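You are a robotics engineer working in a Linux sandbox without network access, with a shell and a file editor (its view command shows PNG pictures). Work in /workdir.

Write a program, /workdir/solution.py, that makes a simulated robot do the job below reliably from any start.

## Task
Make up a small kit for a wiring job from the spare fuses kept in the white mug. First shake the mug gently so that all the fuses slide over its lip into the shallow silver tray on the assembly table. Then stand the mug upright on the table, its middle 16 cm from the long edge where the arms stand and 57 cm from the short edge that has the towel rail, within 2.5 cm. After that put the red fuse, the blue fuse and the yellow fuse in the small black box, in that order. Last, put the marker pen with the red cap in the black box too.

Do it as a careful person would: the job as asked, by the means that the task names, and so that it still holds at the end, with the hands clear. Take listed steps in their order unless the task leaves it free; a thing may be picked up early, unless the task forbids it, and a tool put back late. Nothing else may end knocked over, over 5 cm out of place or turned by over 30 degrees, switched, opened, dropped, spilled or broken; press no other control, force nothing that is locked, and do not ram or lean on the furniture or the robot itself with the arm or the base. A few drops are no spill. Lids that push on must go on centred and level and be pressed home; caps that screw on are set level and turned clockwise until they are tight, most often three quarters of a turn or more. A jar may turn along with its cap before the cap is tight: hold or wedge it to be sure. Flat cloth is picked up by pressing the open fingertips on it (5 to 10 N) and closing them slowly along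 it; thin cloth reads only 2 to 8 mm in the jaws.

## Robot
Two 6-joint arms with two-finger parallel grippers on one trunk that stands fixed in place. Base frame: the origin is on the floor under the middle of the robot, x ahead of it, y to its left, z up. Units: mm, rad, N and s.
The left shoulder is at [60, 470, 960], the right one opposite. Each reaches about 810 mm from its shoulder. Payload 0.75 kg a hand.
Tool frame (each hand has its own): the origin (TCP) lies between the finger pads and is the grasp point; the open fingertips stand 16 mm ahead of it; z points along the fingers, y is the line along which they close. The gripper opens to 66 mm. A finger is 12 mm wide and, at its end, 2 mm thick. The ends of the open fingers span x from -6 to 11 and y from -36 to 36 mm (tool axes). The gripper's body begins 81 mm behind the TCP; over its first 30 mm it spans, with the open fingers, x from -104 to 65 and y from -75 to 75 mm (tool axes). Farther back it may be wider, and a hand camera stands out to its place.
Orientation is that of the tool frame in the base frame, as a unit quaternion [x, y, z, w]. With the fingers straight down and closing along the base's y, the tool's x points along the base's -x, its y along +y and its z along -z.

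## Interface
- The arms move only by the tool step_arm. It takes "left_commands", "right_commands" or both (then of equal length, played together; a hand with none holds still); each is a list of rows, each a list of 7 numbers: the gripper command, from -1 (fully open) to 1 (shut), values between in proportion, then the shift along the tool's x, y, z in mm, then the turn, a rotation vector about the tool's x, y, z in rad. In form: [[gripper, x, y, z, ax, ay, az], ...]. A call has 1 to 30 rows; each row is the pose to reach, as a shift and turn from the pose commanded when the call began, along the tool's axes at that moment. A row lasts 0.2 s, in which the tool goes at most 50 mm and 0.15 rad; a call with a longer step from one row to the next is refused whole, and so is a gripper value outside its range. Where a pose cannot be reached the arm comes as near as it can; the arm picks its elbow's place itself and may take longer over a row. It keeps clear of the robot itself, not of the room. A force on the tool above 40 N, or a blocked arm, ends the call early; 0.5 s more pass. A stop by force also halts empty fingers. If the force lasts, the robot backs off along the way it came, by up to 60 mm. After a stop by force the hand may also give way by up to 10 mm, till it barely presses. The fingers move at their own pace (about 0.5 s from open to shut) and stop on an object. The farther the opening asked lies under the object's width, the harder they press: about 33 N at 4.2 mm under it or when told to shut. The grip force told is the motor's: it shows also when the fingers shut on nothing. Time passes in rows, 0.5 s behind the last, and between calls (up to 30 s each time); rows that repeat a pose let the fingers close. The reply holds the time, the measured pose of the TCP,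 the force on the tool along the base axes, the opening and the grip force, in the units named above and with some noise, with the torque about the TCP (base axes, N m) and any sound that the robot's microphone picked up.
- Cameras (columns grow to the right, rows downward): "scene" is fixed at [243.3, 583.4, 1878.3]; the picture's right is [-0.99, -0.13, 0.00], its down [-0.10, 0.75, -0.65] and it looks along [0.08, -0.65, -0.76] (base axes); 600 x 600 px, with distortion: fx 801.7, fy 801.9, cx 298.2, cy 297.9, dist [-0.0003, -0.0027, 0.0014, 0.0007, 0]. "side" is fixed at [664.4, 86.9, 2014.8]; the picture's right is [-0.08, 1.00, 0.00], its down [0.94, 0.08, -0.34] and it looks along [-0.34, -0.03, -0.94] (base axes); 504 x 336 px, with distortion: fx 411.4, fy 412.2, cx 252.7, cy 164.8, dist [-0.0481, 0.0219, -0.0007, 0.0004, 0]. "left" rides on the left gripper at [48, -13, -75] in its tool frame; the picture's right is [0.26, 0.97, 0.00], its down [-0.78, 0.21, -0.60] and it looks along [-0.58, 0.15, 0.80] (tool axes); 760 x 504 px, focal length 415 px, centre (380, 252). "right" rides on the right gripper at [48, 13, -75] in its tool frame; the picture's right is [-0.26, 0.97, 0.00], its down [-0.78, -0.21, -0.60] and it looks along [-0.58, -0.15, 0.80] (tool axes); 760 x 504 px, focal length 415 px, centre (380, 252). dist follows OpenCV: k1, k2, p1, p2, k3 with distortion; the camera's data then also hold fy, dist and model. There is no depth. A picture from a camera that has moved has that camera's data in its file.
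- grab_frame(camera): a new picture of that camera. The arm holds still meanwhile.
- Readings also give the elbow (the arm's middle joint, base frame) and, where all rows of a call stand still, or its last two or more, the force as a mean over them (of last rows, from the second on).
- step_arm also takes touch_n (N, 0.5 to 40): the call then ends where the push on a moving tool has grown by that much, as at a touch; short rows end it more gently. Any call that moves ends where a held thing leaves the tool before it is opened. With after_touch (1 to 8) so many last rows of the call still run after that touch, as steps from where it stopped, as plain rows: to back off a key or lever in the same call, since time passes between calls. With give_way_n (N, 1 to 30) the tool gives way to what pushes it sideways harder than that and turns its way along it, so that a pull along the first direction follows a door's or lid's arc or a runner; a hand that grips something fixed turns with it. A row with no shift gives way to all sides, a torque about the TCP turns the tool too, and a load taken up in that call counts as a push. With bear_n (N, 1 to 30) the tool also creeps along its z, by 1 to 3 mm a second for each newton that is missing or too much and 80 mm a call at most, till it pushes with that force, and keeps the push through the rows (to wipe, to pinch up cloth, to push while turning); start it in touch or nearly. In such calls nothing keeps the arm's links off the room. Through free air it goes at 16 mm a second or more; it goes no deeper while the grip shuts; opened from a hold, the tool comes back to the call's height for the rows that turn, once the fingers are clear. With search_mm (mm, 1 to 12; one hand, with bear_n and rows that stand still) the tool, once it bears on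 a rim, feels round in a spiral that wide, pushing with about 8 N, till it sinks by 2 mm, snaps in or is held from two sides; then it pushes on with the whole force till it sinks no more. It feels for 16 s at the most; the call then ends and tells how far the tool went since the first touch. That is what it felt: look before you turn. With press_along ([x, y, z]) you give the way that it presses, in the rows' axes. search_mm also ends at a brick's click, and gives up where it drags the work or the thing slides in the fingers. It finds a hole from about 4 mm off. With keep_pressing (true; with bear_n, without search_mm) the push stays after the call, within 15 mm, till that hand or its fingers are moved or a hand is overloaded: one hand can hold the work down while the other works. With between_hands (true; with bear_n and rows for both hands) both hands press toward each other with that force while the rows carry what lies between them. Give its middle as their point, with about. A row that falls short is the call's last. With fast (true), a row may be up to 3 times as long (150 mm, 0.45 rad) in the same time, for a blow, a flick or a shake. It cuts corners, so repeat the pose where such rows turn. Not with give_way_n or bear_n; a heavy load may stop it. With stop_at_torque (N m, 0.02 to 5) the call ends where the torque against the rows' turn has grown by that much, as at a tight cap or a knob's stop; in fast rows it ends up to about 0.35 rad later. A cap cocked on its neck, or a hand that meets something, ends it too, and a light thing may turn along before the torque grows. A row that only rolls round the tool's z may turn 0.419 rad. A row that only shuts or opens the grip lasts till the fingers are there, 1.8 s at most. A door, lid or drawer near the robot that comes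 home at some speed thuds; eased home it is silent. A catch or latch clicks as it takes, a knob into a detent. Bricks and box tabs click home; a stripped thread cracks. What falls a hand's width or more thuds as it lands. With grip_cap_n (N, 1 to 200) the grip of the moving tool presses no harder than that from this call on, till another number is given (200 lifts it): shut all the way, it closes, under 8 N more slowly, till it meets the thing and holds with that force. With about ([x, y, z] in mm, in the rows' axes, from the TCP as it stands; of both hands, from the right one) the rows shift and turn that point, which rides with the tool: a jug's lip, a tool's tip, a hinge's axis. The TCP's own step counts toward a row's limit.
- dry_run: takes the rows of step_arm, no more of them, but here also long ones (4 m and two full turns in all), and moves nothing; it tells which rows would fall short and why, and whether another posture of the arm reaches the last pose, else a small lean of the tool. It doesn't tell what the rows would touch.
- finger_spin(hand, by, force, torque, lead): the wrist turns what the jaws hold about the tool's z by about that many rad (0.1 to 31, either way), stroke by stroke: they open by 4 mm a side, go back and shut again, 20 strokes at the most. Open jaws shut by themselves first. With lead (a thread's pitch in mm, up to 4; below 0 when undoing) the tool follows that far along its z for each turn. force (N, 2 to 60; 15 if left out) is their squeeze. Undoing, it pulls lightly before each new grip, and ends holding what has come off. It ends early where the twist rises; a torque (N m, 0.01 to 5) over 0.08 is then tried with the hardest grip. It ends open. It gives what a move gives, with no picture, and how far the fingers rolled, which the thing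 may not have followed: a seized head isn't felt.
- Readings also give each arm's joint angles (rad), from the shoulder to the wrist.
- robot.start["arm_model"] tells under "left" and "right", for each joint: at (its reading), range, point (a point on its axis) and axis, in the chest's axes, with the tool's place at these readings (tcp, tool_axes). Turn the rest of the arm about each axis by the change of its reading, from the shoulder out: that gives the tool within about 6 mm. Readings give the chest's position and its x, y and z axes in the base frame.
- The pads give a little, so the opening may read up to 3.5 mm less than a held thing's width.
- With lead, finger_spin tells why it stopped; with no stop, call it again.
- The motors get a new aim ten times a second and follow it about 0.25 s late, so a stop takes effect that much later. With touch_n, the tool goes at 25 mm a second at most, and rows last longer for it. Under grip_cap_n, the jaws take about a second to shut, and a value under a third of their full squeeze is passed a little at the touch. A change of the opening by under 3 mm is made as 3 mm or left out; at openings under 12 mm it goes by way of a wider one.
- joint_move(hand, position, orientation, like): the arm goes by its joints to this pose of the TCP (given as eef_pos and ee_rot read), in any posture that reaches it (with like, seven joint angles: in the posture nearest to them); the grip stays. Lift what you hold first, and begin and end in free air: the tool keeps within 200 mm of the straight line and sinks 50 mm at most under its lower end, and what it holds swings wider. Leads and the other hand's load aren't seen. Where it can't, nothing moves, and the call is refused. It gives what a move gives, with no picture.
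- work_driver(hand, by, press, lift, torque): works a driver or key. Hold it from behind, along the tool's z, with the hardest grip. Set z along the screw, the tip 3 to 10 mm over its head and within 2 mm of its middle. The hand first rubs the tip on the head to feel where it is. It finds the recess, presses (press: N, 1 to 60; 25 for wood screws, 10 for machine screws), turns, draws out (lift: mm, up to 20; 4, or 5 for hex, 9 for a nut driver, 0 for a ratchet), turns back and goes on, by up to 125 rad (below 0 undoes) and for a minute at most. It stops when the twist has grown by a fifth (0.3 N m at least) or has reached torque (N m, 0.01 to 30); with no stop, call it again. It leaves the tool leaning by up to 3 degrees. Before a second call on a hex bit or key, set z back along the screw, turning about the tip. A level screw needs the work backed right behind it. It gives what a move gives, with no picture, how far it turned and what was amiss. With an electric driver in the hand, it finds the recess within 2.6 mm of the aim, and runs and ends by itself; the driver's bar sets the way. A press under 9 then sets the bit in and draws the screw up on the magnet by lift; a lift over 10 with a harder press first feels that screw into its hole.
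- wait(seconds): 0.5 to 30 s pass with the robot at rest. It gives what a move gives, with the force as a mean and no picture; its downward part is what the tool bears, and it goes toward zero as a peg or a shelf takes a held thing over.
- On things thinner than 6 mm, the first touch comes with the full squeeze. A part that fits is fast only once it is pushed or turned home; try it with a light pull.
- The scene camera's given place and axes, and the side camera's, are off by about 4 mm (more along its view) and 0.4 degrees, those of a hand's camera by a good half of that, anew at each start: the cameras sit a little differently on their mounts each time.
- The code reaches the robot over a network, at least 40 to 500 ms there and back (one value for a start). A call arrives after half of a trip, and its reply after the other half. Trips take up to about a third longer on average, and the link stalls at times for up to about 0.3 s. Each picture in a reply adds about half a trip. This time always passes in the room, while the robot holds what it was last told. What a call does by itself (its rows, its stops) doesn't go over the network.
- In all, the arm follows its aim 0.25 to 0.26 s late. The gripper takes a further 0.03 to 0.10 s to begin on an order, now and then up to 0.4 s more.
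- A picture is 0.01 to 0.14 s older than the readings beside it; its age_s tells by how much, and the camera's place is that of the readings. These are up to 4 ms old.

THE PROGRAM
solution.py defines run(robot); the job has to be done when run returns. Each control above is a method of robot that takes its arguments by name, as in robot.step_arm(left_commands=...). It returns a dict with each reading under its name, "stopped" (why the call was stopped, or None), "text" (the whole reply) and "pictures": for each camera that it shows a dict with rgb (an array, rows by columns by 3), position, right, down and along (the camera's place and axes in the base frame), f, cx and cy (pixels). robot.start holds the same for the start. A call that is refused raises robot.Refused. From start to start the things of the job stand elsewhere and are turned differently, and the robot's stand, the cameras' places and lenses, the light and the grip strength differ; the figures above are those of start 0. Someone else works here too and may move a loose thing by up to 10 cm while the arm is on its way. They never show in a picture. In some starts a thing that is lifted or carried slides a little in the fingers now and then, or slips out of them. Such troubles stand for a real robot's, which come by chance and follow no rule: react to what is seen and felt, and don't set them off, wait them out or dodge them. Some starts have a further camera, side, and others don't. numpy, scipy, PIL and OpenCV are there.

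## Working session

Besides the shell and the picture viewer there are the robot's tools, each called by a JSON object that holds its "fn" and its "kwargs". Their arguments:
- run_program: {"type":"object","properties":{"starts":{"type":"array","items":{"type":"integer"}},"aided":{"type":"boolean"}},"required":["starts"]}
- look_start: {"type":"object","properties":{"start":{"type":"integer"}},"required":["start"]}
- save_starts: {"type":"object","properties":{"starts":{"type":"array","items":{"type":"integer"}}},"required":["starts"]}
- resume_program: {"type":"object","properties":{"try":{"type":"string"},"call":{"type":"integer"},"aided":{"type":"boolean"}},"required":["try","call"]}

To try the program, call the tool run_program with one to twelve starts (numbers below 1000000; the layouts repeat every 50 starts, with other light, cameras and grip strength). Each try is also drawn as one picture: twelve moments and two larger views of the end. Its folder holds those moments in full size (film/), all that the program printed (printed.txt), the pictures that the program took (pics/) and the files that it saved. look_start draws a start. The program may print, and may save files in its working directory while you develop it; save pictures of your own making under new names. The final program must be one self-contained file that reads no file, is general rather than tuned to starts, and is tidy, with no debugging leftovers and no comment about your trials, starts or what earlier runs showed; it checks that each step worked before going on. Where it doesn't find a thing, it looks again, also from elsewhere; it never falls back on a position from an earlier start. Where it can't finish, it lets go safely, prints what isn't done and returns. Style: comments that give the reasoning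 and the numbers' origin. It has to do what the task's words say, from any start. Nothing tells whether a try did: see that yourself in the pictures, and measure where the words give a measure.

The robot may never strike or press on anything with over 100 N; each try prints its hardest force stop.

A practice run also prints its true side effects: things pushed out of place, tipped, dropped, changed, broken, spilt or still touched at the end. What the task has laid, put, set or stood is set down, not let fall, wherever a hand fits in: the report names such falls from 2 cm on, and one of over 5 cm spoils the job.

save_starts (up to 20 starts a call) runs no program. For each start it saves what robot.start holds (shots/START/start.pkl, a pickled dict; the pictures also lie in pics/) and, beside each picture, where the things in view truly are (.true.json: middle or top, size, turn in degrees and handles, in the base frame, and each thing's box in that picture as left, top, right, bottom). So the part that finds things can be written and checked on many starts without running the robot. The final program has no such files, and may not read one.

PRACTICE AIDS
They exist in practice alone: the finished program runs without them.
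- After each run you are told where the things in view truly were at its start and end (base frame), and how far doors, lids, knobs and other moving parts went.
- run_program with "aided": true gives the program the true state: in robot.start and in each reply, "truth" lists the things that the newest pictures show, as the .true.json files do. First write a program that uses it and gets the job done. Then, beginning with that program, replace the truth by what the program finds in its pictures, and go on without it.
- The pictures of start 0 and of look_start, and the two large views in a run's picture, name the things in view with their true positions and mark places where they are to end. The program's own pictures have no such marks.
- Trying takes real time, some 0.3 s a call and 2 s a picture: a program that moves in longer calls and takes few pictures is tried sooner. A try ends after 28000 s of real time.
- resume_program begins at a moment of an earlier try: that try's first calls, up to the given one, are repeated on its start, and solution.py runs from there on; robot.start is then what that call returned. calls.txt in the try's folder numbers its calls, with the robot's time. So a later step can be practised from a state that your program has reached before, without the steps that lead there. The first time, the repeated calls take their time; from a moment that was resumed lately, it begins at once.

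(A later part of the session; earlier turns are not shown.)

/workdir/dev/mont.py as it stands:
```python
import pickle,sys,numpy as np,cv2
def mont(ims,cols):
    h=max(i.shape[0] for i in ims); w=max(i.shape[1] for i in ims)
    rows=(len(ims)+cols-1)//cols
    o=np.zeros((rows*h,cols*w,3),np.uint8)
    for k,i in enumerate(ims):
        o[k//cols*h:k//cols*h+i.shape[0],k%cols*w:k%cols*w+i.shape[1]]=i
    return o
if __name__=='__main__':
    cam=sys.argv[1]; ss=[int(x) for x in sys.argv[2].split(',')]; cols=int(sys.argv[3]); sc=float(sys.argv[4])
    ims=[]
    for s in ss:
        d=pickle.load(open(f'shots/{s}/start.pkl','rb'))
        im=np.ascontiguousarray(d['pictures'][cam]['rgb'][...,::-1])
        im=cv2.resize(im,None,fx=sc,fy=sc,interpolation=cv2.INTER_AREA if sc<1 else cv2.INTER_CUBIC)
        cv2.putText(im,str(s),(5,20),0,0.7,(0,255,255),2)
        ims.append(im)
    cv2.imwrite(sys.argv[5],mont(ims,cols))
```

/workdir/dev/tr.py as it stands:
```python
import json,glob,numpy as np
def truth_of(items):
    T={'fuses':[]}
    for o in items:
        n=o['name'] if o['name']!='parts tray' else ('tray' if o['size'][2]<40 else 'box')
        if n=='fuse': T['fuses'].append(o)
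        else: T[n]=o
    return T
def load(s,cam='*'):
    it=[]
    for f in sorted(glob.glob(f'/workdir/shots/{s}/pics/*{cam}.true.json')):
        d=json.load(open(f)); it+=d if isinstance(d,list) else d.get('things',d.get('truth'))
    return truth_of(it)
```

```bash
cd /workdir; cat src/20_vision.py
```

```text
# ------------------------------------------------------------------------- matching outlines

# What a mark on a shape asks of its pixel: an edge, or a colour. A negative kind asks for its absence.
EDGE, DARK, WHITE, WARM, RED, BLUE, YELLOW = range(7)
FUSES = {"red fuse": RED, "blue fuse": BLUE, "yellow fuse": YELLOW}    # in the task's order
LOOSE = (*FUSES, "pen")                       # these may lie any way; the rest stand upright
BINS = 12                                     # edge directions are told apart in steps of 15 degrees
NEUTRAL = 0.4                                 # a hidden mark counts as much as one on clutter


class Fit(namedtuple("Fit", "place heading tilt quality seen score", defaults=(0 * UP, 0, 0, 0))):
    """A shape found in a view, with how well the marks in view fit (0 to 1), their share of all
    marks, and both as one score. The tilt (a rotation vector) is a fuse's or the pen's own; for a
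    thing that stands on the table it is the camera's error."""

    @property
    def axes(self):
        return rot(self.tilt) @ rot(self.heading * UP)


def line(points, spacing=8.0, radius=0.0, facing=(0, 0, 0), kind=EDGE, weight=1.0):
    """Marks along a polyline, as rows of point, tangent, facing, radius, kind and weight."""
    points = np.array(points, float)
    steps = length(np.diff(points, axis=0))
    ends = np.r_[0, np.cumsum(steps)]
    count = max(1, round(ends[-1] / spacing))
    marks = []
    for along in (np.arange(count) + 0.5) * ends[-1] / count:
        i = np.searchsorted(ends, along) - 1
        tangent = (points[i + 1] - points[i]) / steps[i]
        marks.append([*(points[i] + tangent * (along - ends[i])), *tangent, *facing, radius, kind, weight])
    return np.array(marks)


def tube(points, radius, spacing=8.0, **more):
    """Both outlines of a round bar."""
    return np.vstack([line(points, spacing, side * radius, **more) for side in (-1, 1)])


def ring(radius, height, count=24, outward=False, **more):
    """A level circle; one that faces outward shows on its near side only."""
    marks = line([radius * flat(a) + height * UP for a in np.linspace(0, 2 * np.pi, 5 * count + 1)],
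                 2 * np.pi * radius / count, **more)
    marks[:, 6:8] = outward * marks[:, :2]
    return marks


def open_box(size):
    """Rim, foot and floor edges of a tray; the lower ones show from one side only."""
    marks = []
    for quarter in range(4):
        out, along = flat(quarter * np.pi / 2), flat((quarter + 1) * np.pi / 2)
        half = (abs(along) @ size / 2 - WALL) * along
        for inset, height, facing, weight in ((0, size[2], 0, 1), (WALL, size[2], 0, 1),
                                              (0, 0, 1, 0.5), (WALL, FLOOR, -1, 0.5)):
            middle = (abs(out) @ size / 2 - inset) * out + height * UP
            marks.append(line([middle - half, middle + half], 14, facing=facing * out, weight=weight))
    return np.vstack(marks)


def fuse_shape(colour):
    """A chamfered slab shows the outline of a round bar laid along its rim, as long as its +z faces
    the camera. Only its border is coloured for sure: one face carries a white label."""
    x, y, _ = FUSE_BODY / 2 - 4.2
    rim = [(x, y, 0), (x, -y, 0), (-x, -y, 0), (-x, y, 0), (x, y, 0)]
    blades = [line([(x, 11, 0), (x, 10 + BLADE, 0), (x + 7.5, 10 + BLADE, 0), (x + 7.5, 11, 0)], 3, weight=0.5)
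              for x in (-11.5, 4)]
    return np.vstack([line(rim, 2.5, 4.2), line(rim, 2.5, 3, kind=colour), line(rim, 2.5, 5.7, kind=-colour), *blades])


def pen_shape():
    """From its +x end: the red cap, a black band, the white barrel and a short red plug."""
    bands = [line([(x, radius * np.sin(a), radius * np.cos(a)) for a in np.linspace(-1, 1, 7)], 4)
             for x, radius in ((67, 7.5), (21, 9), (17.5, 8.5), (-60, 8.3), (-67, 7))]
    return np.vstack([*bands, tube([(22, 0, 0), (64, 0, 0)], 9, 6), tube([(-60, 0, 0), (18, 0, 0)], 8.3, weight=0.7),
                      line([(25, 0, 8), (63, 0, 8)], kind=RED, weight=3),
                      tube([(26, 0, 0), (64, 0, 0)], 15, 20, kind=-RED),
                      line([(-64, 0, 7), (-63, 0, 7)], kind=RED, weight=2),
                      line([(-54, 0, 8), (14, 0, 8)], 12, kind=WHITE, weight=1.5)])


SHAPES = {
    **{name: fuse_shape(colour) for name, colour in FUSES.items()},
    "tray": open_box(TRAY_SIZE),
    "box": np.vstack([open_box(BOX_SIZE), ring(45, 50, 12, kind=DARK, weight=2)]),
    "mug": np.vstack([ring(39.5, 95), ring(35.3, 94.5, weight=0.5), ring(38, 2, outward=True),
                      tube([(0, 0, 5), (0, 0, 85)], MUG_RADIUS, 7), tube(HANDLE, 4.5, 6),
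                      line(HANDLE, kind=WHITE), ring(37, 94, 12, kind=WHITE, weight=2)]),
    "pen": pen_shape(),
    # The table lies toward +x of its long edge and toward -y of the short edge with the towel rail.
    # Its top is warmer in colour than the floor.
    "edge": line([(0, -500, 0), (0, 500, 0)]),
    "corner": np.vstack([line([(0, -200, 0), (0, 0, 0), (200, 0, 0)], 5),
                         line([(15, -200, 0), (15, -15, 0), (100, -15, 0)], 10, kind=WARM),
                         line([(-30, -200, 0), (-30, 15, 0), (25, 15, 0)], 10, kind=-WARM)]),
}


class View:
    """A picture with its camera, prepared for matching shapes against it."""

    def __init__(self, picture, hand=None):
        """`hand` is the TCP, the axes and the opening of the hand that carries the camera."""
        self.rgb = np.ascontiguousarray(picture["rgb"])
        self.eye = np.array(picture["position"], float)
        self.axes = np.array([picture["right"], picture["down"], picture["along"]], float)
        self.focal = np.array([picture["f"], picture.get("fy", picture["f"])], np.float32)
        self.middle = np.array([picture["cx"], picture["cy"]], np.float32)
        if "dist" in picture:
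            lens = np.vstack([np.c_[np.diag(self.focal), self.middle], UP])
            self.rgb = cv2.undistort(self.rgb, lens, np.array(picture["dist"], float))
        self.open = np.zeros(self.rgb.shape[:2], np.uint8)
        self.open[2:-2, 2:-2] = 1
        self.on_hand, self.pivot = bool(hand), hand[0] if hand else self.eye
        for finger in finger_corners(hand[2]) if hand else ():
            for i in range(3):
                self.cover(self.pivot + finger[i:i + 2].reshape(-1, 3) @ hand[1].T)
        # In logarithms, contrasts and colours don't depend on the brightness; 12 keeps grain down.
        self.logs = np.log(cv2.GaussianBlur(self.rgb.astype(np.float32), (0, 0), 0.8) + 12)
        self.gaps = self.edge_gaps()
        red, green, blue = np.moveaxis(self.logs, 2, 0)
        light = np.exp(self.logs.mean(axis=2)) - 12
        self.colours = np.array([
            0 * light, ramp(light, 95, 55), ramp(light, 100, 160) * ramp(np.ptp(self.logs, axis=2), 0.45, 0.25),
            ramp(red - blue, -0.25, 0.5), ramp(red - green - abs(green - blue), 0.2, 0.65),
            ramp(blue - red, 0.15, 0.55), ramp(green - blue, 0.35, 0.8)])

    def pixels(self, points):
        seen = (points - self.eye) @ self.axes.T
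        return seen[..., :2] / np.maximum(seen[..., 2:], 1) * self.focal + self.middle

    def on_level(self, pixels, height):
        """The points at this height that show at these pixels."""
        rays = np.c_[(pixels - self.middle) / self.focal, np.ones(len(pixels))] @ self.axes
        return self.eye + rays * (height - self.eye[2]) / np.minimum(rays[:, 2:], -1e-3)

    def level(self, tilt):
        """Takes a tilt error that a fit has shown out of the camera's pose."""
        self.eye, self.axes = self.pivot + rot(-tilt) @ (self.eye - self.pivot), self.axes @ rot(tilt)

    def cover(self, points, margin=5):
        """Marks the outline of these points as hidden."""
        hull = cv2.convexHull(np.clip(self.pixels(points), -8000, 8000).astype(np.int32))
        cv2.fillConvexPoly(self.open, hull, 0)
        cv2.polylines(self.open, [hull], True, 0, 2 * margin)

    def edge_gaps(self):
        """For each direction, every pixel's distance to the nearest edge that runs that way."""
        slopes = [cv2.Sobel(self.logs, cv2.CV_32F, *order) for order in ((1, 0), (0, 1))]
        strength = np.hypot(*slopes)
        best = strength.argmax(axis=2)[..., None]
        dx, dy = ((1000 * np.take_along_axis(slope, best, 2)[..., 0]).astype(np.int16) for slope in slopes)
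        level = 1000 * max(0.12, 2.5 * np.median(strength.max(axis=2)))    # well over the grain
        edges = (cv2.Canny(dx, dy, 0.6 * level, level, L2gradient=True) > 0) & (self.open > 0)
        direction = np.arctan2(dx, -dy) * BINS / np.pi
        others = (~edges | (abs(wrap(direction - k, BINS)) > 1) for k in range(BINS))
        return np.array([cv2.distanceTransform(other.astype(np.uint8), cv2.DIST_L2, 3) for other in others])

    def match(self, marks, places, axes, slack):
        """For each pose, how well the marks fit to within `slack` mm, and the share of them in view."""
        marks = marks.astype(np.float32)
        axes = (self.axes @ axes).astype(np.float32)
        at, tangent, facing = (np.moveaxis(axes @ marks[:, i:i + 3].T, 1, 0) for i in (0, 3, 6))
        at = at + ((places - self.eye) @ self.axes.T).T[..., None].astype(np.float32)
        seen = (facing * at).sum(axis=0) <= 0
        radius, kind, weight = marks[:, 9], marks[:, 10].astype(int), marks[:, 11] / marks[:, 11].sum()
        if radius.any():    # move such marks from the bar's axis to where the line of sight grazes it
            side = np.cross(tangent, at, axis=0)
            square = (side * side).sum(axis=0) + 1
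            at = (at + np.cross(tangent, side, axis=0) * radius ** 2 / square
                  + side * radius * np.sqrt(np.maximum(1 - radius ** 2 / square, 0.1) / square))
        depth = np.maximum(at[2], 1)
        x, y = at[0] / depth, at[1] / depth
        rows, columns = self.open.shape
        u = np.clip(x * self.focal[0] + self.middle[0], 0, columns - 1).astype(int)
        v = np.clip(y * self.focal[1] + self.middle[1], 0, rows - 1).astype(int)
        seen &= (self.open[v, u] > 0) & (depth > 1)
        direction = np.arctan2(tangent[1] - y * tangent[2], tangent[0] - x * tangent[2])
        gap = self.gaps[np.rint(direction * BINS / np.pi).astype(int) % BINS, v, u]
        fit = np.where(kind == EDGE, 1 / (1 + (gap / (0.7 + slack * self.focal[0] / depth)) ** 2),
                       abs(self.colours[abs(kind), v, u] - (kind < 0)))
        return np.where(seen, fit, NEUTRAL) @ weight, seen @ weight


def climb(score, start, spread, slacks, count=400):
    """Cross-entropy search for the best score near `start`; `spread` holds the first steps as rows."""
    best = start
    for slack in slacks:
        tries = np.vstack([best, start + RANDOM.normal(size=(count, len(spread))) @ spread])
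        elite = tries[np.argsort(-score(tries, slack))[:count // 6]]
        best, spread = elite[0], (elite - start) / np.sqrt(len(elite))
        start = elite.mean(axis=0)
    return best


def refine(view, name, guess, shift=10.0, turn=6 * DEGREE, lift=5.0, tilt=2.5 * DEGREE, climbs=4):
    """Fits a shape near `guess`, which may be off by about the amounts given.

    A hand's camera is truly tilted about the TCP, which makes standing things seem to lean. That
    tilt is fitted along, and the place returned is where the TCP must read to be at the thing.
    Fuses and the pen may truly lean, but mostly lie flat.
    """
    marks, loose, free = SHAPES[name], name in LOOSE, float(view.on_hand)
    pivot, likely_tilt = (guess.place, 0 * UP) if loose else (view.pivot, guess.tilt)
    start = np.r_[pivot + rot(guess.tilt) @ (guess.place - pivot), guess.heading, guess.tilt[:2]]
    scales = np.array([shift, shift, free * lift, turn, free * tilt, free * tilt])
    spread = np.vstack([np.diag(np.minimum(scales * [1, 1, 1, 1, 1.5, 1.5], [3, 3, 2, 0.15, 0.25, 0.25])),
                        np.r_[free * 0.025 * (guess.place - view.eye), 0, 0, 0]])

    def unpack(tries):
        tilts = tries[:, 4:] @ np.eye(2, 3)
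        places = tries[:, :3] if loose else pivot + turned(rot(-tilts), tries[:, :3] - pivot)
        return places, tilts, rot(tilts) @ rot(tries[:, 3:4] * UP)

    def score(tries, slack):
        places, tilts, axes = unpack(tries)
        errors = np.c_[(places - guess.place) / [shift, shift, lift], (tries[:, 3] - guess.heading) / turn,
                       length(tilts - likely_tilt) / tilt]
        return view.match(marks, tries[:, :3], axes, slack)[0] - 0.012 * np.log1p(errors ** 2 / 2).sum(axis=1)

    tries = start + RANDOM.normal(size=(500 * climbs, 6)) * scales * (climbs > 1)
    slacks = np.geomspace(3, 0.5, 16 if free else 8) * (0.5 if name in FUSES else 1)
    starts = tries[np.argsort(-score(tries, slacks[0]))[:climbs]]
    tops = np.array([climb(score, one, spread, slacks) for one in starts])
    best = tops[[score(tops, 2 * slacks[-1]).argmax()]]
    places, tilts, axes = unpack(best)
    (fit,), (seen,) = view.match(marks, best[:, :3], axes, 2 * slacks[-1])
    quality = NEUTRAL + (fit - NEUTRAL) / max(seen, 0.1)
    return Fit(places[0], best[0, 3], tilts[0], quality, seen, score(best, 2 * slacks[-1])[0])


def search(view, name, places, headings, tilts=((0, 0),), slack=5.0, keep=5, **doubts):
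    """Tries a shape at all these places, headings and tilts, and refines the best few."""
    a, b, c = grid(*(range(len(part)) for part in (places, headings, tilts))).astype(int).T
    tries = np.c_[np.array(places)[a], np.array(headings)[b], np.array(tilts)[c], 0 * a]
    for step, share in ((5 if len(tries) > 8000 else 1, 0.08), (1, 0.3)):
        scores = [view.match(SHAPES[name][::step], part[:, :3], rot(part[:, 4:]) @ rot(part[:, 3:4] * UP), slack)[0]
                  for part in np.array_split(tries, len(tries) // 2000 + 1)]
        tries = tries[np.argsort(-np.concatenate(scores))[:max(200, int(share * len(tries)))]]
    fits = []
    while len(tries) and len(fits) < keep:
        guess = Fit(tries[0, :3], tries[0, 3], tries[0, 4:])
        fits.append(refine(view, name, guess, 30, 30 * DEGREE, climbs=1, **doubts))
        apart = tries - tries[0]
        tries = tries[(length(apart[:, :2]) > 14) | (abs(wrap(apart[:, 3])) > 0.3) | (length(apart[:, 4:]) > 0.3)]
    return max(fits, key=lambda fit: fit.score)


def find_fuse(view, name, floor, inside):
    """The fuse of this colour on a floor at this height, among the points that `inside` accepts."""
    rows, columns = view.open.shape
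    pixels = grid(range(0, columns, 3), range(0, rows, 3)).astype(int)
    points = view.on_level(pixels, floor + FUSE_BODY[2] / 2)
    colour = (view.colours[FUSES[name]] * view.open)[pixels[:, 1], pixels[:, 0]] * inside(points)
    strongest = np.argsort(-colour)[:600]
    points, colour = points[strongest], np.maximum(colour[strongest] - 0.4, 0)
    if colour.sum() < 1:
        return None
    near = length(points[:, None] - points) < 20
    middle = np.average(points, axis=0, weights=colour * near[(near @ colour).argmax()])
    tilts = [lean * flat(way)[:2] for lean in (0.6, 1.3) for way in np.arange(6) * np.pi / 3]
    return search(view, name, middle + grid(range(-8, 9, 4), range(-8, 9, 4), [0]), np.arange(18) * 20 * DEGREE,
                  [(0, 0), *tilts], slack=1.5, keep=8, lift=3.0, tilt=6 * DEGREE)


def find_long_edge(view):
    """The table's near edge. The stand has edges along it, but no straight metre lies farther out."""
    tries = grid(np.arange(150, 520, 2), [0], [TABLE], np.arange(-10, 10, 0.25) * DEGREE)
    fit, seen = view.match(SHAPES["edge"], tries[:, :3], rot(tries[:, 3:] * UP), 1.5)
    quality = NEUTRAL + (fit - NEUTRAL) / np.maximum(seen, 0.4)
    quality *= abs(tries[:, 3] - tries[quality.argmax(), 3]) < 0.8 * DEGREE    # they are all parallel
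    outermost = tries[quality > 0.72 * quality.max(), 0].max()
    best = np.argmax(quality * (tries[:, 0] > outermost - 12))
    return Fit(tries[best, :3], tries[best, 3], quality=quality[best])


def mount_error(picture, tcp, axes, opening):
    """How far the fingers show from where they should (tool axes), and the score of that fit."""
    marks = []
    for tip, root in finger_corners(opening)[:, :2]:
        marks += [line([tip[0], tip[1]], 2), line([tip[0], root[0]], 4), line([tip[2], root[2]], 4)]
    view, marks = View(picture), np.vstack(marks)

    def score(shifts, slack):
        fit = view.match(marks, tcp + shifts @ axes.T, np.tile(axes, (len(shifts), 1, 1)), slack)[0]
        return fit - 0.001 * length(shifts) ** 2

    shift = climb(score, np.zeros(3), 2.5 * np.eye(3), np.geomspace(2, 0.2, 10))
    return shift, score(shift[None], 0.3)[0]
```

```bash
cd /workdir; cat src/30_model.py src/40_arm.py
```

```text
# ------------------------------------------------------------- what the hand must keep clear of

# A box with its upright edges rounded by `radius`. Coming nearer than `margin` costs, and a touch
# costs `weight`. Throughout the planning, a cost of 1 is a blemish and one of 10 is a real risk.
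Solid = namedtuple("Solid", "middle half margin weight radius axes", defaults=(0, np.eye(3)))


def walls(size):
    """The four walls of a tray, thickened outward so that no finger slips through unnoticed."""
    outs = [flat(quarter * np.pi / 2) for quarter in range(4)]
    return [Solid(out * (size / 2 - WALL + 4) + size / 2 * UP, np.where(abs(out) > 0.5, 4, size / 2), 5, 10)
            for out in outs]


PARTS = {
    **{name: [Solid(0 * UP, FUSE_BODY / 2 - 0.5, 3, 5), Solid((0, 16, 0), (11.5, BLADE / 2, 1), 2, 2)]
       for name in FUSES},
    "tray": walls(TRAY_SIZE),
    "box": walls(BOX_SIZE),
    "mug": [Solid(UP * MUG_HEIGHT / 2, UP * MUG_HEIGHT / 2, 18, 30, MUG_RADIUS), Solid((58, 0, 48), (19, 7, 37), 18, 30)],
    "pen": [Solid(0 * UP, PEN_SIZE / 2, 8, 8)],
    # The table, a little sunk since fingertips may touch it, and the other tools and parts, which
    # stand from 290 mm behind its edge on and are up to 150 mm tall.
    "edge": [Solid((0, 0, -110), (2000, 2000, 100), 5, 20), Solid((590, 0, 50), (300, 2000, 100), 10, 4)],
}


def pose_of(name, fit):
    return fit.place, fit.axes if name in LOOSE else rot(fit.heading * UP)


def outline(name):
    """Points on the surface of a thing that can be held, in its own frame."""
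    if name == "mug":
        return np.array([MUG_RADIUS * flat(a) + z * UP for a in np.arange(12) * np.pi / 6 for z in (0, 48, 95)])
    if name == "pen":
        return np.array([(x, 8.5 * np.sin(a), 8.5 * np.cos(a)) for x in (-67, -25, 25, 67) for a in np.arange(6) * np.pi / 3])
    return np.vstack([grid((-1, 1), (-1, 1), (-1, 1)) * FUSE_BODY / 2, grid((-11.5, 11.5), [10 + BLADE], [0])])


def hand_points(opening):
    """Points on the fingers, their rail, the two camera housings and the wrist (tool frame)."""
    return np.vstack([finger_corners(opening, (0, 5, 10, 16, 23, 31, 42, 58, 72)).reshape(-1, 3),
                      grid((-30, 33), (-75, -38, 0, 38, 75), (-72, -105)), grid((-104, -70), (-25, 25), (-88, -130)),
                      grid([65], (-25, 0, 25), (-75, -100)), grid((-35, 35), (-35, 35), (-150, -200))])


def hand_solids(place, axes):
    """A hand as something for the other one to keep well away from."""
    return [Solid(place + axes @ middle, half, 45, 30, 0, axes)
            for middle, half in (((0, 0, -28), (25, 50, 44)), ((-20, 0, -140), (85, 75, 68)))]


def solids_of(name, place, axes):
    return [part._replace(middle=place + axes @ part.middle, axes=axes) for part in PARTS[name]]


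def gap(solid, points):
    """Distance of points from a solid, negative inside."""
    x, y, z = np.moveaxis(abs((points - np.float32(solid.middle)) @ np.float32(solid.axes)) - np.float32(solid.half), -1, 0)
    across = np.hypot(np.maximum(x, 0), np.maximum(y, 0)) + np.minimum(np.maximum(x, y), 0) - solid.radius
    return np.hypot(np.maximum(across, 0), np.maximum(z, 0)) + np.minimum(np.maximum(across, z), 0)


def crowding(solids, points, places, axes, room=0.0):
    """Cost of having these points at each pose; `room` widens all margins."""
    points = np.float32(places[:, None] + points @ np.swapaxes(axes, -1, -2))
    cost = np.zeros(len(places))
    for solid in solids:
        cost += solid.weight * np.maximum(1 - gap(solid, points).min(axis=1) / (solid.margin + room), 0) ** 2
    return cost


# ---------------------------------------------------------------------------------- the arms

UPPER_ARM, FOREARM, HAND = 305.9, 300.0, 200.0    # shoulder to elbow to wrist to TCP, from arm_model
OPEN = 66.0


class Setback(Exception):
    """A step went wrong in a way that another go may mend."""


def strain(joints):
    """Cost of postures. The hard limits lie a little inside the joints' ranges, clear of the straight
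    wrist, and clear of the straight elbow, where friction reads as a large force."""
    _, shoulder, elbow, roll, wrist, spin = np.moveaxis(joints, -1, 0)
    cost = 0
    for angle, easy, hard in ((elbow, 0.8, 0.4), (elbow, 2.2, 2.6), (shoulder, -0.4, -0.8), (shoulder, 1.15, 1.3),
                              (abs(roll), 1.6, 2.7), (wrist, 0.6, 0.3), (wrist, 2.0, 2.16), (abs(spin), 2.2, 2.95)):
        share = np.maximum((angle - easy) / (hard - easy), 0)
        cost = cost + 3 * np.minimum(share, 1) ** 2 + 100 * (share > 1) * share
    return cost


class Arm:
    """One arm with its gripper and camera."""

    def __init__(self, robot, side):
        self.robot, self.side = robot, side
        self.shoulder = np.add(robot.start["chest position"], [60, 470 if side == "left" else -470, 0])
        self.read(robot.start)
        self.aim, self.opening = self.at, OPEN
        # Each joint comes to rest off its aim by its friction and by the arm's weight: the usual
        # amounts after moving down (first row) and up (second row), refined as the arm works.
        self.trail = np.array([[3, 27, 10, 7, 7, 3], [-5, -4, -10, 1, -4, -5]]) / 1000
        self.held, self.grip = None, None    # the name of what is held and its pose in the tool frame
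        picture = robot.start["pictures"][side]
        self.eye = self.axes.T @ (picture["position"] - self.place)
        self.eye_axes = np.array([picture["right"], picture["down"], picture["along"]]) @ self.axes
        self.mount_errors = []

    def read(self, reply):
        self.place = np.array(reply[self.side + "_eef_pos"], float)
        self.axes = Rotation.from_quat(reply[self.side + "_ee_rot"]).as_matrix()
        self.width = reply[self.side + "_width"]
        self.at = self.joints(self.place, self.axes)

    def joints(self, places, axes):
        """Waist, shoulder, elbow, forearm roll, wrist pitch and tool roll for poses, elbow up."""
        wrist = places - HAND * axes[..., 2] - self.shoulder
        cosine = (length(wrist) ** 2 - UPPER_ARM ** 2 - FOREARM ** 2) / (2 * UPPER_ARM * FOREARM)
        waist, elbow = heading_of(wrist), np.arccos(np.clip(cosine, -1, 1))
        shoulder = (np.arctan2(length(wrist[..., :2]), wrist[..., 2])
                    - np.arctan2(FOREARM * np.sin(elbow), UPPER_ARM + FOREARM * np.cos(elbow)))
        rest = np.swapaxes(tool_axes(waist, shoulder + elbow - np.pi / 2), -1, -2) @ axes
        return np.stack([waist, shoulder, elbow, heading_of(rest[..., 2]), np.arccos(np.clip(rest[..., 2, 2], -1, 1)),
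                         np.arctan2(rest[..., 2, 1], -rest[..., 2, 0])], axis=-1)

    def poses(self, joints):
        waist, shoulder, elbow, roll, wrist, spin = np.moveaxis(joints, -1, 0)
        upper, fore = (tool_axes(waist, angle - np.pi / 2) for angle in (shoulder, shoulder + elbow))
        axes = fore @ tool_axes(roll, wrist - np.pi / 2) @ rot(np.multiply.outer(spin, UP))
        return self.shoulder + UPPER_ARM * upper[..., 2] + FOREARM * fore[..., 2] + HAND * axes[..., 2], axes

    def load_points(self):
        return self.grip[0] + outline(self.held) @ self.grip[1].T if self.held else np.zeros((0, 3))

    def points(self):
        """The hand as it is now, with what it holds (tool frame)."""
        return np.vstack([hand_points(self.width), self.load_points()])

    def holding_at(self, places, axes):
        """Tool poses that bring the held thing to these poses."""
        axes = axes @ self.grip[1].T
        return places - turned(axes, self.grip[0]), axes

    def send(self, aims, wobble=0 * UP, **options):
        """Plays these joint aims as rows, every other one shifted by `wobble` either way."""
        for first in range(0, len(aims), 30):
            part = aims[first:first + 30]
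            (origin, frame), (places, axes) = self.poses(self.aim), self.poses(part)
            places[:-1] += np.outer((-1) ** np.arange(len(part) - 1), wobble)
            rows = np.c_[np.full(len(part), 1 - 2 * self.opening / OPEN), (places - origin) @ frame, rotvec(frame.T @ axes)]
            reply = self.robot.step_arm(**{self.side + "_commands": rows.tolist()}, **options)
            self.read(reply)
            self.aim = part[-1]
            # A stop leaves the aim where the arm is; so does a row that falls short, without a word.
            if reply["stopped"] or length(self.place - places[-1]) > 55:
                self.aim = self.at
                raise Setback(f"the {self.side} arm was stopped: {reply['stopped'] or 'out of reach'}")

    def follow(self, path, pace, learn=False, **options):
        """Runs through joint angles at `pace` mm a row, aiming past each by what its joint will trail."""
        aims, wanted, push, way = [self.aim], self.at, self.aim - self.at, np.full(6, -1)
        for joints in path:
            moves = abs(joints - wanted) > 0.002    # about 1 mm at the tool
            way = np.where(moves, joints > wanted, way)
            push = np.where(moves, -self.trail[way, range(6)], push)
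            wanted = np.where(moves, joints, wanted)
            aims.append(wanted + push)
        places, axes = self.poses(np.array(aims))
        turns = length(rotvec(np.swapaxes(axes[:-1], 1, 2) @ axes[1:]))
        rows = np.r_[0, np.cumsum(np.maximum(length(np.diff(places, axis=0)) / pace, turns / min(pace / 120, 0.13)) + 1e-6)]
        steps = np.linspace(0, rows[-1], int(rows[-1]) + 2)[1:]
        self.send(np.array([[np.interp(step, rows, column) for column in np.transpose(aims)]
                            for step in [*steps, steps[-1]]]), **options)
        for joint in np.flatnonzero(way >= 0) if learn else ():
            self.trail[way[joint], joint] += np.clip((self.at - self.aim)[joint] - self.trail[way[joint], joint], -0.008, 0.008)

    def line(self, place, axes, pace=12.0, **options):
        """Goes straight to a pose, as far as that can be reached."""
        turn = rotvec(self.axes.T @ axes)
        shares = np.linspace(0, 1, int(max(length(place - self.place) / 3, length(turn) / 0.03)) + 2)[1:, None]
        path = self.joints(self.place + shares * (place - self.place), self.axes @ rot(shares * turn))
        if path[:, 2].min() < min(0.3, self.at[2] - 0.05):
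            raise Setback(f"the {self.side} arm can't reach that far")
        self.follow(path, pace, **options)

    def settle(self, place, axes, within=1.5):
        """Brings the tool's reading onto a pose in free air."""
        for _ in range(5):
            if length(place - self.place) < within and length(rotvec(self.axes.T @ axes)) < within * DEGREE:
                return
            self.line(place, axes, 8, learn=True)

    def press(self, place, axes):
        """Advances to a pose until something is in the way, and returns how far short it stayed.

        The force reading is mostly friction, so a touch is told by the tool staying behind. The arm
        gives by 1 to 2 N a mm, and stages of 10 mm keep a touch under about 20 N.
        """
        start, distance = self.place, length(place - self.place)
        way = (place - start) / distance
        for left in np.linspace(distance, 0, int(distance / 10) + 2)[1:]:
            self.line(place - left * way, axes, 4)
            if (place - self.place) @ way > left + 3:    # friction may do that once, but not twice
                before = self.place
                self.line(self.place + 3 * way, axes, 4)
                if (self.place - before) @ way < 1:
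                    self.line(place - left * way, axes, 4) if left == 0 else None
                    break
        return (place - self.place) @ way

    def set_opening(self, opening, force=200, rows=4):
        self.opening = min(opening, OPEN)
        self.send(np.tile(self.aim, (rows, 1)), grip_cap_n=force)

    def look(self, pose=None):
        """A new view from the hand's camera, as if the hand stood at `pose` if that is given."""
        picture = self.robot.grab_frame(camera=self.side)["pictures"][self.side]
        if self.width > 40 and not self.held and len(self.mount_errors) < 4:
            self.mount_errors.append(mount_error(picture, self.place, self.axes, self.width))
        place, axes = pose or (self.place, self.axes)
        error = max(self.mount_errors, key=lambda found: found[1], default=[0])[0]
        right, down, along = self.eye_axes @ axes.T
        return View({**picture, "position": place + axes @ (self.eye - error), "right": right, "down": down, "along": along},
                    (place, axes, self.width))
```

```bash
cd /workdir; cat dev/aided2.py; cat dev/lib.py; cat dev/data.py
```

```text
import pickle, cv2
import numpy as np
from scipy.spatial.transform import Rotation as Rot
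np.set_printoptions(precision=1, suppress=True, linewidth=200)
UP = np.array([0, 0, 1.])
def rot(v): return Rot.from_rotvec(v).as_matrix()
def rv(R): return Rot.from_matrix(R).as_rotvec()
def flat(a): return np.array([np.cos(a), np.sin(a), 0.])
def tool_R(azim, pitch, roll=0.0):
    a, p = np.radians([azim, pitch])
    z = np.array([np.cos(a)*np.cos(p), np.sin(a)*np.cos(p), -np.sin(p)])
    y = np.array([-np.sin(a), np.cos(a), 0.0])
    return np.c_[np.cross(y, z), y, z] @ rot([0, 0, np.radians(roll)])
LOG = []; TXT = open('log.txt', 'w')
def say(*a): print(*a, file=TXT, flush=True)
class Arm:
    def __init__(s, robot, h):
        s.robot, s.h = robot, h; s.r = robot.start; s.g = -1.0
        s.S = np.array([60, 470 if h == 'left' else -470, 960.]); s.aim = s.pose()
    def pose(s): return np.array(s.r[s.h+'_eef_pos']), Rot.from_quat(s.r[s.h+'_ee_rot']).as_matrix()
    def ik(s, p, R):
        w = p-200*R[:, 2]-s.S
        psi = np.arctan2(w[1], w[0]); r = np.hypot(w[0], w[1]); D = np.hypot(r, w[2])
        if D > 600: return None
        a = np.arctan2(r, w[2])
        up = a-np.arccos((305.9**2+D*D-300**2)/(2*305.9*D)); fore = a+np.arccos((300**2+D*D-305.9**2)/(2*300*D))
        W = (rot([0, 0, psi])@rot([0, fore, 0])).T@R
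        return np.array([psi, up, fore, np.arctan2(W[1, 2], W[0, 2]), np.arccos(np.clip(W[2, 2], -1, 1)), np.arctan2(W[2, 1], -W[2, 0])])
    def ok(s, p, R):
        q = s.ik(p, R)
        return q is not None and abs(q[3]) < 2.6 and 0.35 < q[4] < 2.15 and abs(q[5]) < 2.9 and q[2]-q[1] > 0.35
    def fk(s, q):
        Z = rot([0, 0, q[0]]); F = Z@rot([0, q[2], 0]); R = F@rot([0, 0, q[3]])@rot([0, q[4], 0])@rot([0, 0, q[5]])
        return s.S+305.9*(Z@rot([0, q[1], 0]))[:, 2]+300*F[:, 2]+200*R[:, 2], R
    def path(s, poses, tag='', hold=1, **kw):
        poses = list(poses)+[poses[-1]]*hold
        while poses:
            part, poses = poses[:30], poses[30:]
            p0, R0 = s.aim
            s.r = s.robot.step_arm(**{s.h+'_commands': [[float(x) for x in (s.g, *(R0.T@(p-p0)), *rv(R0.T@R))] for p, R in part]}, **kw)
            s.aim = part[-1]
            if s.r['stopped']: s.aim = s.pose(); break
        r = s.r
        say(f"{s.h[0]} {tag:8s} t {r['clock']:6.1f} at", s.pose()[0], 'lag', s.pose()[0]-s.aim[0], 'F', np.array(r[s.h+'_contact_force']), 'w', r[s.h+'_width'], r[s.h+'_grasp_force'], r['stopped'] or '', [l for l in r['text'].split('\n') if not l.startswith(('left', 'right', 'chest', 'clock', 'stopped'))] or '')
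        return r['stopped']
    def line(s, p, R=None, step=30, turn=0.1, **kw):
        p = np.array(p, float); p0, R0 = s.aim; R = R0 if R is None else R; w = rv(R0.T@R)
        n = int(max(1, np.ceil(np.linalg.norm(p-p0)/step), np.ceil(np.linalg.norm(w)/turn)))
        return s.path([(p0+(p-p0)*k/n, R0@rot(w*k/n)) for k in range(1, n+1)], **kw)
    def swing(s, p, R, **kw):
        q0, q1 = s.ik(*s.aim), s.ik(np.array(p, float), R)
        if q0 is None or q1 is None: return s.line(p, R, **kw)
        for n in range(2, 200):
            P = [s.fk(q0+(q1-q0)*k/n) for k in range(n+1)]
            if all(np.linalg.norm(a[0]-b[0]) < 40 and np.linalg.norm(rv(a[1].T@b[1])) < 0.12 for a, b in zip(P, P[1:])): break
        return s.path(P[1:], **kw)
    def by(s, d, **kw): return s.line(s.aim[0]+d, **kw)
    def settle(s, p, n=2):
        for k in range(n):
            e = p-s.pose()[0]
            if np.linalg.norm(e) < 1.5: break
            s.by(e, tag='fix')
    def grip(s, w, n=4, **kw):
        s.g = float(np.clip(1-w/33, -1, 1)); return s.path([s.aim], 'grip', n, **kw)
    def look(s, tag, cam=None):
        cam = cam or s.h
        r = s.robot.grab_frame(camera=cam); p = dict(r['pictures'][cam]); p['png'] = cv2.imencode('.png', p.pop('rgb'))[1]
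        LOG.append(dict(tag=tag, cam=cam, pic=p, truth=r['truth'], hand=s.h, read={k: v for k, v in s.r.items() if k not in ('pictures', 'truth')}))
        for o in r['truth']:
            n = o['name'] if o['name'] != 'parts tray' else ('tray' if o['size'][2] < 40 else 'box')
            if n in ('mug', 'tray', 'box', 'marker pen', 'assembly table'):
                if n in T and 'centre' in o and (n in ('tray', 'box') or (n == 'marker pen' and tag not in ('pen_lifted', 'penbox_far', 'penbox_hover', 'pen_down', 'box_after'))) and np.abs(np.subtract(T[n]['centre'], o['centre'])).max() > 4: say('   MOVED', n, T[n]['centre'], o['centre'], T[n]['yaw'], o['yaw'])
                T[n] = o
        T['fuses'] = [o for o in r['truth'] if o['name'] == 'fuse']
        say('   look', tag, 'mug', T['mug']['centre'], T['mug']['yaw'], T['mug']['tilt'], 'pen', T['marker pen']['centre'], T['marker pen']['yaw'], [(o['centre'], o['yaw'], o['tilt']) for o in T['fuses']]) if len(T) >= 6 else None
    def touch(s, z):
        s.by([0, 0, -10], step=3, hold=0, tag='pre')
        return s.line([*s.aim[0][:2], z], step=3, touch_n=5, tag='touch')
    def lean(s, p, azim=None, top=88):
        for pitch in range(top, 30, -3):
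            az = np.degrees(np.arctan2(p[1]-s.S[1], p[0]-s.S[0])) if azim is None else azim
            R = tool_R(az, pitch)
            if s.ok(p, R) and s.ok(p+50*UP, R): return R
T = {}
def mug_frame():
    m = T['mug']; hd = flat(np.radians(m['yaw'])); base = np.array(m['centre'])-19*hd; base[2] = 920
    return base, hd
def job(robot):
    L, Rr = Arm(robot, 'left'), Arm(robot, 'right')
    L.look('start', 'scene')
    top = T['assembly table']['top']; corner = np.array([top[0]-412, top[1]+923, 920.]); goal = corner+[160, -570, 0]
    if Rr.pose()[0][1] > -400: Rr.swing([300, -470, 1160], tool_R(0, 90))
    L.swing([corner[0]+10, 560, 1160], tool_R(20, 90)); L.look('corner_far')
    L.swing(corner+[10, -10, 90], tool_R(45, 90)); L.line(corner+[10, -10, 50]); L.look('corner_near'); L.by([0, 0, 130])
    for attempt in range(3):
        base, hd = mug_frame(); az = T['mug']['yaw']+90
        R = tool_R(az, 75); L.swing(base+hd*35-flat(np.radians(az))*75+[0, 0, 130], R); L.look('mug_far')
        base, hd = mug_frame()
        R = tool_R(az, 30); p = base+hd*73+[0, 0, 56]-R[:, 2]*2
        L.g = 1-28/33
        L.line(p-75*R[:, 2], R); L.look('mug_mid')
        L.line(p-40*R[:, 2], R, step=10); L.settle(p-40*R[:, 2]); L.look('mug_near')
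        if np.linalg.norm(mug_frame()[0]-base) > 6: say('MUG MOVED'); L.by(-60*R[:, 2]+[0, 0, 60]); L.g = -1.0; continue
        L.by(40*R[:, 2], step=8); L.settle(p); L.look('mug_at')
        if np.linalg.norm(mug_frame()[0]-base) > 12: say('MUG MOVED'); L.by(-90*R[:, 2]); L.by([0, 0, 60]); L.g = -1.0; continue
        break
    L.grip(0); L.look('mug_gripped')
    L.by([0, 0, 50], step=6); L.look('mug_lifted'); L.look('mug_lifted', 'scene')
    droop = np.radians(T['mug']['tilt']-2)
    Rw = rot(np.cross(UP, -hd)*droop)@np.c_[hd, np.cross(UP, hd), UP]
    Rm = R.T@Rw; pm = R.T@(Rw@np.array([-73, 0, -56.])+R[:, 2]*2)
    tray = np.array(T['tray']['centre']); long = flat(np.radians(T['tray']['yaw']))
    def pour(beta, kappa, tilt, lip):
        u = flat(beta); M = rot(np.cross(UP, u)*tilt)@np.c_[-u, np.cross(UP, -u), UP]
        o = lip-M@[-39, 0, 95]; M = M@rot([0, 0, kappa]); Rt = M@Rm.T
        return o-Rt@pm, Rt
    def lift(t): return 95*max(0, np.cos(np.radians(t)))+np.interp(t, [75, 92], [40, 6])
    best = None
    for b in range(-40, 100, 10):
        for k in range(-50, 51, 10):
            be, ka = np.radians([b, k]); lip = np.r_[tray[:2], 958]-25*flat(be)
            P = [pour(be, ka, np.radians(t), lip+[0, 0, lift(t)]+long*e) for t, e in ((10, 0), (50, 0), (90, 25), (90, -25), (120, 25), (120, -25))]
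            if all(L.ok(*x) for x in P) and all(x[1][2, 2] < 0.0 for x in P):
                c = abs(k)+0.3*abs(b-20)-40*min(L.ik(*x)[4] for x in P)
                if best is None or c < best[0]: best = c, be, ka
    _, be, ka = best; say('pour', np.degrees([be, ka])); lip = np.r_[tray[:2], 960]-25*flat(be)
    def pred():
        p, Rt = L.pose(); M = Rt@Rm; o = p+Rt@pm
        say('   PRED centre', o+M@[19, 0, 47.5], 'tilt', round(np.degrees(np.arccos(M[2, 2])), 1), 'true', T['mug']['centre'], T['mug']['tilt'], 'lip', o+M@rot([0, 0, -ka])@[-39, 0, 95])
    pred()
    L.by([0, 0, 25]); L.line(*pour(be, ka, np.radians(10), lip+[0, 0, lift(10)]-25*long), step=20, turn=0.06); L.look('carry', 'scene'); pred()
    way = [pour(be, ka, np.radians(t), lip+[0, 0, lift(t)]-25*long) for t in range(10, 89, 3)]
    L.path(way, 'tilt'); L.look('tilted', 'scene'); L.look('tilted')
    rows = []
    for k, t in enumerate(np.linspace(88, 118, 60)):
        p, R1 = pour(be, ka, np.radians(t), lip+[0, 0, 6]+long*(-25+50*k/59))
        rows.append((p+flat(be)*6*(-1)**k, R1))
    for k in range(4):
        L.path(rows[15*k:15*k+15], 'shake', hold=0); L.look('shake', 'scene'); pred()
    say('   LANDED', [(np.round(rot([0,0,-be])@(np.array(o['centre'])-np.r_[lip[:2],0]-25*flat(be))), o['yaw'], o['tilt']) for o in T['fuses']])
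    L.by([0, 0, 30])
    L.path([pour(be, ka, np.radians(t), lip+[0, 0, lift(t)+25]+25*long) for t in range(118, 5, -6)], 'untilt')
    Rset = np.c_[hd, np.cross(UP, hd), UP]@Rm.T; pset = goal-Rset@pm
    L.line(pset+[0, 0, 60], Rset, step=20, turn=0.06); L.line(pset+[0, 0, 25], step=6); L.settle(pset+[0, 0, 25]); L.look('mug_over', 'scene'); pred(); L.look('mug_over')
    L.touch(pset[2]-20); L.look('mug_down'); L.grip(0, 6, grip_cap_n=4); L.look('mug_soft'); L.by([0, 0, -3]); L.grip(22, grip_cap_n=200); L.look('mug_open'); L.by(-60*Rset[:, 2], step=8); L.g = -1.0
    L.line(goal+[-40, 60, 170], tool_R(-70, 70)); L.look('mug_after')
    say('RESULT mug', mug_frame()[0]-goal, T['mug']['tilt'])
    L.by([0, 0, 50]); L.swing([300, 470, 1160], tool_R(0, 90)); L.look('poured', 'scene')
    A = Rr
    def view(c, tag, dist=230):
        for pitch in range(100, 40, -5):
            R = tool_R(np.degrees(np.arctan2(c[1]-A.S[1], c[0]-A.S[0])), pitch)
            p = c-R@(np.array([48, 13, -75])+dist*np.array([-0.47, -0.13, 0.87]))
            if A.ok(p, R): break
        A.g = -1.0; A.swing(p, R); A.look(tag)
    def inside(o, n):
        d = rot([0, 0, -np.radians(T[n]['yaw'])])@np.subtract(o['centre'], T[n]['centre'])
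        return (np.abs(d[:2]) < np.array(T[n]['size'][:2])/2).all()
    done = 0; fails = {}
    for k in range(5):
        view(np.array(T['tray']['centre']), 'tray_far', 270)
        fs = [o for o in T['fuses'] if inside(o, 'tray')]
        if not fs: break
        f = max(fs, key=lambda o: o['centre'][2]-3*fails.get(tuple(np.round(np.array(o['centre'])/10)), 0)); key = tuple(np.round(np.array(f['centre'])/10)); fails[key] = fails.get(key, 0)+1; c = np.array(f['centre']); rad = np.degrees(np.arctan2(c[1]-A.S[1], c[0]-A.S[0]))
        az = rad+(f['yaw']+90-rad+90) % 180-90
        R = A.lean(c+16*UP, az)
        if R is None: az = rad+(f['yaw']-rad+45) % 90-45; R = A.lean(c+16*UP, az)
        if R is None: say('unreachable'); break
        p = np.r_[c[:2], 925]-16*R[:, 2]; A.g = 1-42/33
        A.line(p+[0, 0, 80], R); A.line(p+[0, 0, 45], step=8); A.settle(p+[0, 0, 45]); A.look('fuse_hover')
        if min(np.linalg.norm(np.subtract(o['centre'], c)) for o in T['fuses']+[dict(centre=[0, 0, 0])]) > 6: say('FUSE MOVED'); A.by([0, 0, 50]); continue
        A.by([0, 0, -15], step=4); A.touch(p[2]-14); A.by([0, 0, 2]); A.look('fuse_at'); A.grip(0, grip_cap_n=15); pass
        A.by([0, 0, 50], step=6); A.look('fuse_lifted')
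        if A.r['right_width'] < 4: say('EMPTY'); continue
        A.by([0, 0, 50])
        b = np.array(T['box']['centre']); by = np.radians(T['box']['yaw'])
        q = np.r_[b[:2], 930]+flat(by+np.pi/2)*(done-1)*34
        rad = np.degrees(np.arctan2(b[1]-A.S[1], b[0]-A.S[0])); az = rad+(T['box']['yaw']+90-rad+90) % 180-90
        R = A.lean(q+16*UP, az); q = q-16*R[:, 2]
        A.line(q+[0, 0, 110], R); A.look('box_far'); done or A.look('box_far', 'scene'); A.line(q+[0, 0, 65], step=10); A.look('box_hover')
        if np.linalg.norm(np.array(T['box']['centre'])-b) > 6: q = q+np.array(T['box']['centre'])-b; A.line(q+[0, 0, 65])
        A.line(q+[0, 0, 22], step=6); A.touch(q[2]-20); A.grip(A.r['right_width']+12); A.look('fuse_put'); A.by([0, 0, 90], step=10); done += 1
        if done == 3: view(np.array(T['box']['centre']), 'box_after', 250); break
    for k in range(3):
        view(np.array(T['marker pen']['centre']), 'pen_far', 250)
        f = T['marker pen']; c = np.array(f['centre']); rad = np.degrees(np.arctan2(c[1]-A.S[1], c[0]-A.S[0]))
        az = rad+(f['yaw']-rad+90) % 180-90
        R = A.lean(c+8*UP, az); p = np.r_[c[:2], 924]-16*R[:, 2]; A.g = 1-46/33
        A.line(p+[0, 0, 80], R); A.line(p+[0, 0, 40], step=8); A.settle(p+[0, 0, 40]); A.look('pen_hover')
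        if np.linalg.norm(np.array(T['marker pen']['centre'])-c) > 6: say('PEN MOVED'); A.by([0, 0, 50]); continue
        A.by([0, 0, -15], step=4); A.touch(p[2]-14); A.by([0, 0, 4]); A.look('pen_at'); A.grip(0, grip_cap_n=25)
        A.by([0, 0, 50], step=6); A.look('pen_lifted')
        if A.r['right_width'] < 4: say('EMPTY'); continue
        A.by([0, 0, 55])
        b = np.array(T['box']['centre']); rad = np.degrees(np.arctan2(b[1]-A.S[1], b[0]-A.S[0]))
        az = min((rad+(T['box']['yaw']+s*42-rad+90) % 180-90 for s in (1, -1)), key=lambda a: abs(a-rad))
        R = tool_R(az, np.degrees(np.arcsin(-R[2, 2]))); q = np.r_[b[:2], 930]-16*R[:, 2]
        A.line(q+[0, 0, 120], R); A.look('penbox_far'); A.line(q+[0, 0, 65], step=10); A.settle(q+[0, 0, 65]); A.look('penbox_hover')
        A.by([0, 0, -8], step=4); A.touch(q[2]-20); A.look('pen_down'); A.grip(A.r['right_width']+12); A.by([0, 0, 100], step=10)
        view(np.array(T['box']['centre']), 'box_after', 250)
        break
    A.swing([300, -470, 1160], tool_R(0, 90)); A.look('end', 'scene')
def run(robot):
    try: job(robot)
    except Exception:
        import traceback; say(traceback.format_exc()); print(traceback.format_exc()[-300:])
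    finally: pickle.dump(LOG, open('log.pkl', 'wb'))
import glob,sys,pickle,time,cv2,numpy as np
sys.path.insert(0,'/workdir/dev')
from data import *
from tr import load
from mont import mont
np.set_printoptions(precision=1,suppress=True,linewidth=200)
for _f in sorted(glob.glob('/workdir/src/*.py')): exec(compile(open(_f).read(),_f,'exec'))
def true_fit(T,n):
    o=T['marker pen' if n=='pen' else n]; a=np.radians(o['yaw']); c=np.array(o['centre'],float)
    if n=='mug': c-=19*flat(a)
    return Fit(np.array([c[0],c[1],c[2] if n=='pen' else 920.]),a)
def true_corner(T):
    top=T['assembly table']['top']; return np.array([top[0]-412,top[1]+923,920.])
def canvas(view,sc=1):
    im=np.ascontiguousarray(view.rgb[...,::-1]).copy()
    cs,_=cv2.findContours(view.open,cv2.RETR_LIST,cv2.CHAIN_APPROX_SIMPLE); cv2.drawContours(im,cs,-1,(255,0,255),1)
    return im if sc==1 else cv2.resize(im,None,fx=sc,fy=sc,interpolation=cv2.INTER_CUBIC)
def draw(view,name,fit,im=None,col=(0,255,0),sc=1):
    marks=SHAPES[name]
    if im is None: im=canvas(view,sc)
    R=rot(fit.tilt)@rot(fit.heading*UP); o=fit.place if name=='pen' or name in FUSES else view.pivot+rot(fit.tilt)@(fit.place-view.pivot)
    for m in marks:
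        P=o+R@m[:3];t=R@m[3:6];c=P-view.eye
        if (R@m[6:9])@c>0: continue
        s=np.cross(t,c);d=np.linalg.norm(s);s/=d;r=m[9]
        P=P+np.cross(t,s)*r*r/d+s*r*np.sqrt(max(0,1-r*r/d/d))
        if (P-view.eye)@view.axes[2]<5: continue
        a,b=(np.clip(view.pixels(np.array([P-1.5*t,P+1.5*t]))*sc-0.5,-3000,3000)*16).astype(int)
        if m[10]==0: cv2.line(im,tuple(a),tuple(b),col,1,cv2.LINE_AA,4)
        elif name not in FUSES: cv2.circle(im,tuple((a+b)//2),24,(255,128,0),-1,cv2.LINE_AA,4)
    return im
_M={}
def view_of(e,at=None):
    p=pic(e); h=hand(e)
    if h:
        key=(e['run'],e['cam'])
        if key not in _M:
            st=[x for x in entries(e['run']) if x['cam']==e['cam'] and hand(x)[2]>60][:3]
            _M[key]=max((mount_error(pic(x),*hand(x)) for x in st),key=lambda x:x[1])[0]
        p['position']=p['position']-h[1]@_M[key]
        if at is not None:
            Q=at[1]@h[1].T; p['position']=at[0]+Q@(p['position']-h[0])
            for k in('right','down','along'): p[k]=Q@p[k]
            h=(*at,h[2])
    return View(p,h)
def fs(f,t=None):
    return (f'err {f.place-t.place} yaw {np.degrees(wrap(f.heading-t.heading)):5.1f}' if t else f'at {f.place} {np.degrees(f.heading):.0f}')+f' tilt {np.degrees(f.tilt[:2])} q {f.quality:.2f} seen {f.seen:.2f} s {f.score:.2f}'
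import pickle,cv2,glob,sys,numpy as np
sys.path.insert(0,'/workdir/dev')
from tr import truth_of
from scipy.spatial.transform import Rotation as Rot
def entries(run):
    T={}
    for i,e in enumerate(pickle.load(open(f'/workdir/runs/{run}/log.pkl','rb'))):
        t=truth_of(e['truth']); T={**T,**t}; e['T']=T; e['i']=i; e['run']=run
        yield e
def pic(e):
    p=dict(e['pic']); p['rgb']=cv2.imdecode(p.pop('png'),1); return p
def hand(e):
    if e['cam'] not in('left','right'): return None
    r=e['read'];h=e['cam']
    return np.array(r[h+'_eef_pos']),Rot.from_quat(r[h+'_ee_rot']).as_matrix(),r[h+'_width']
```

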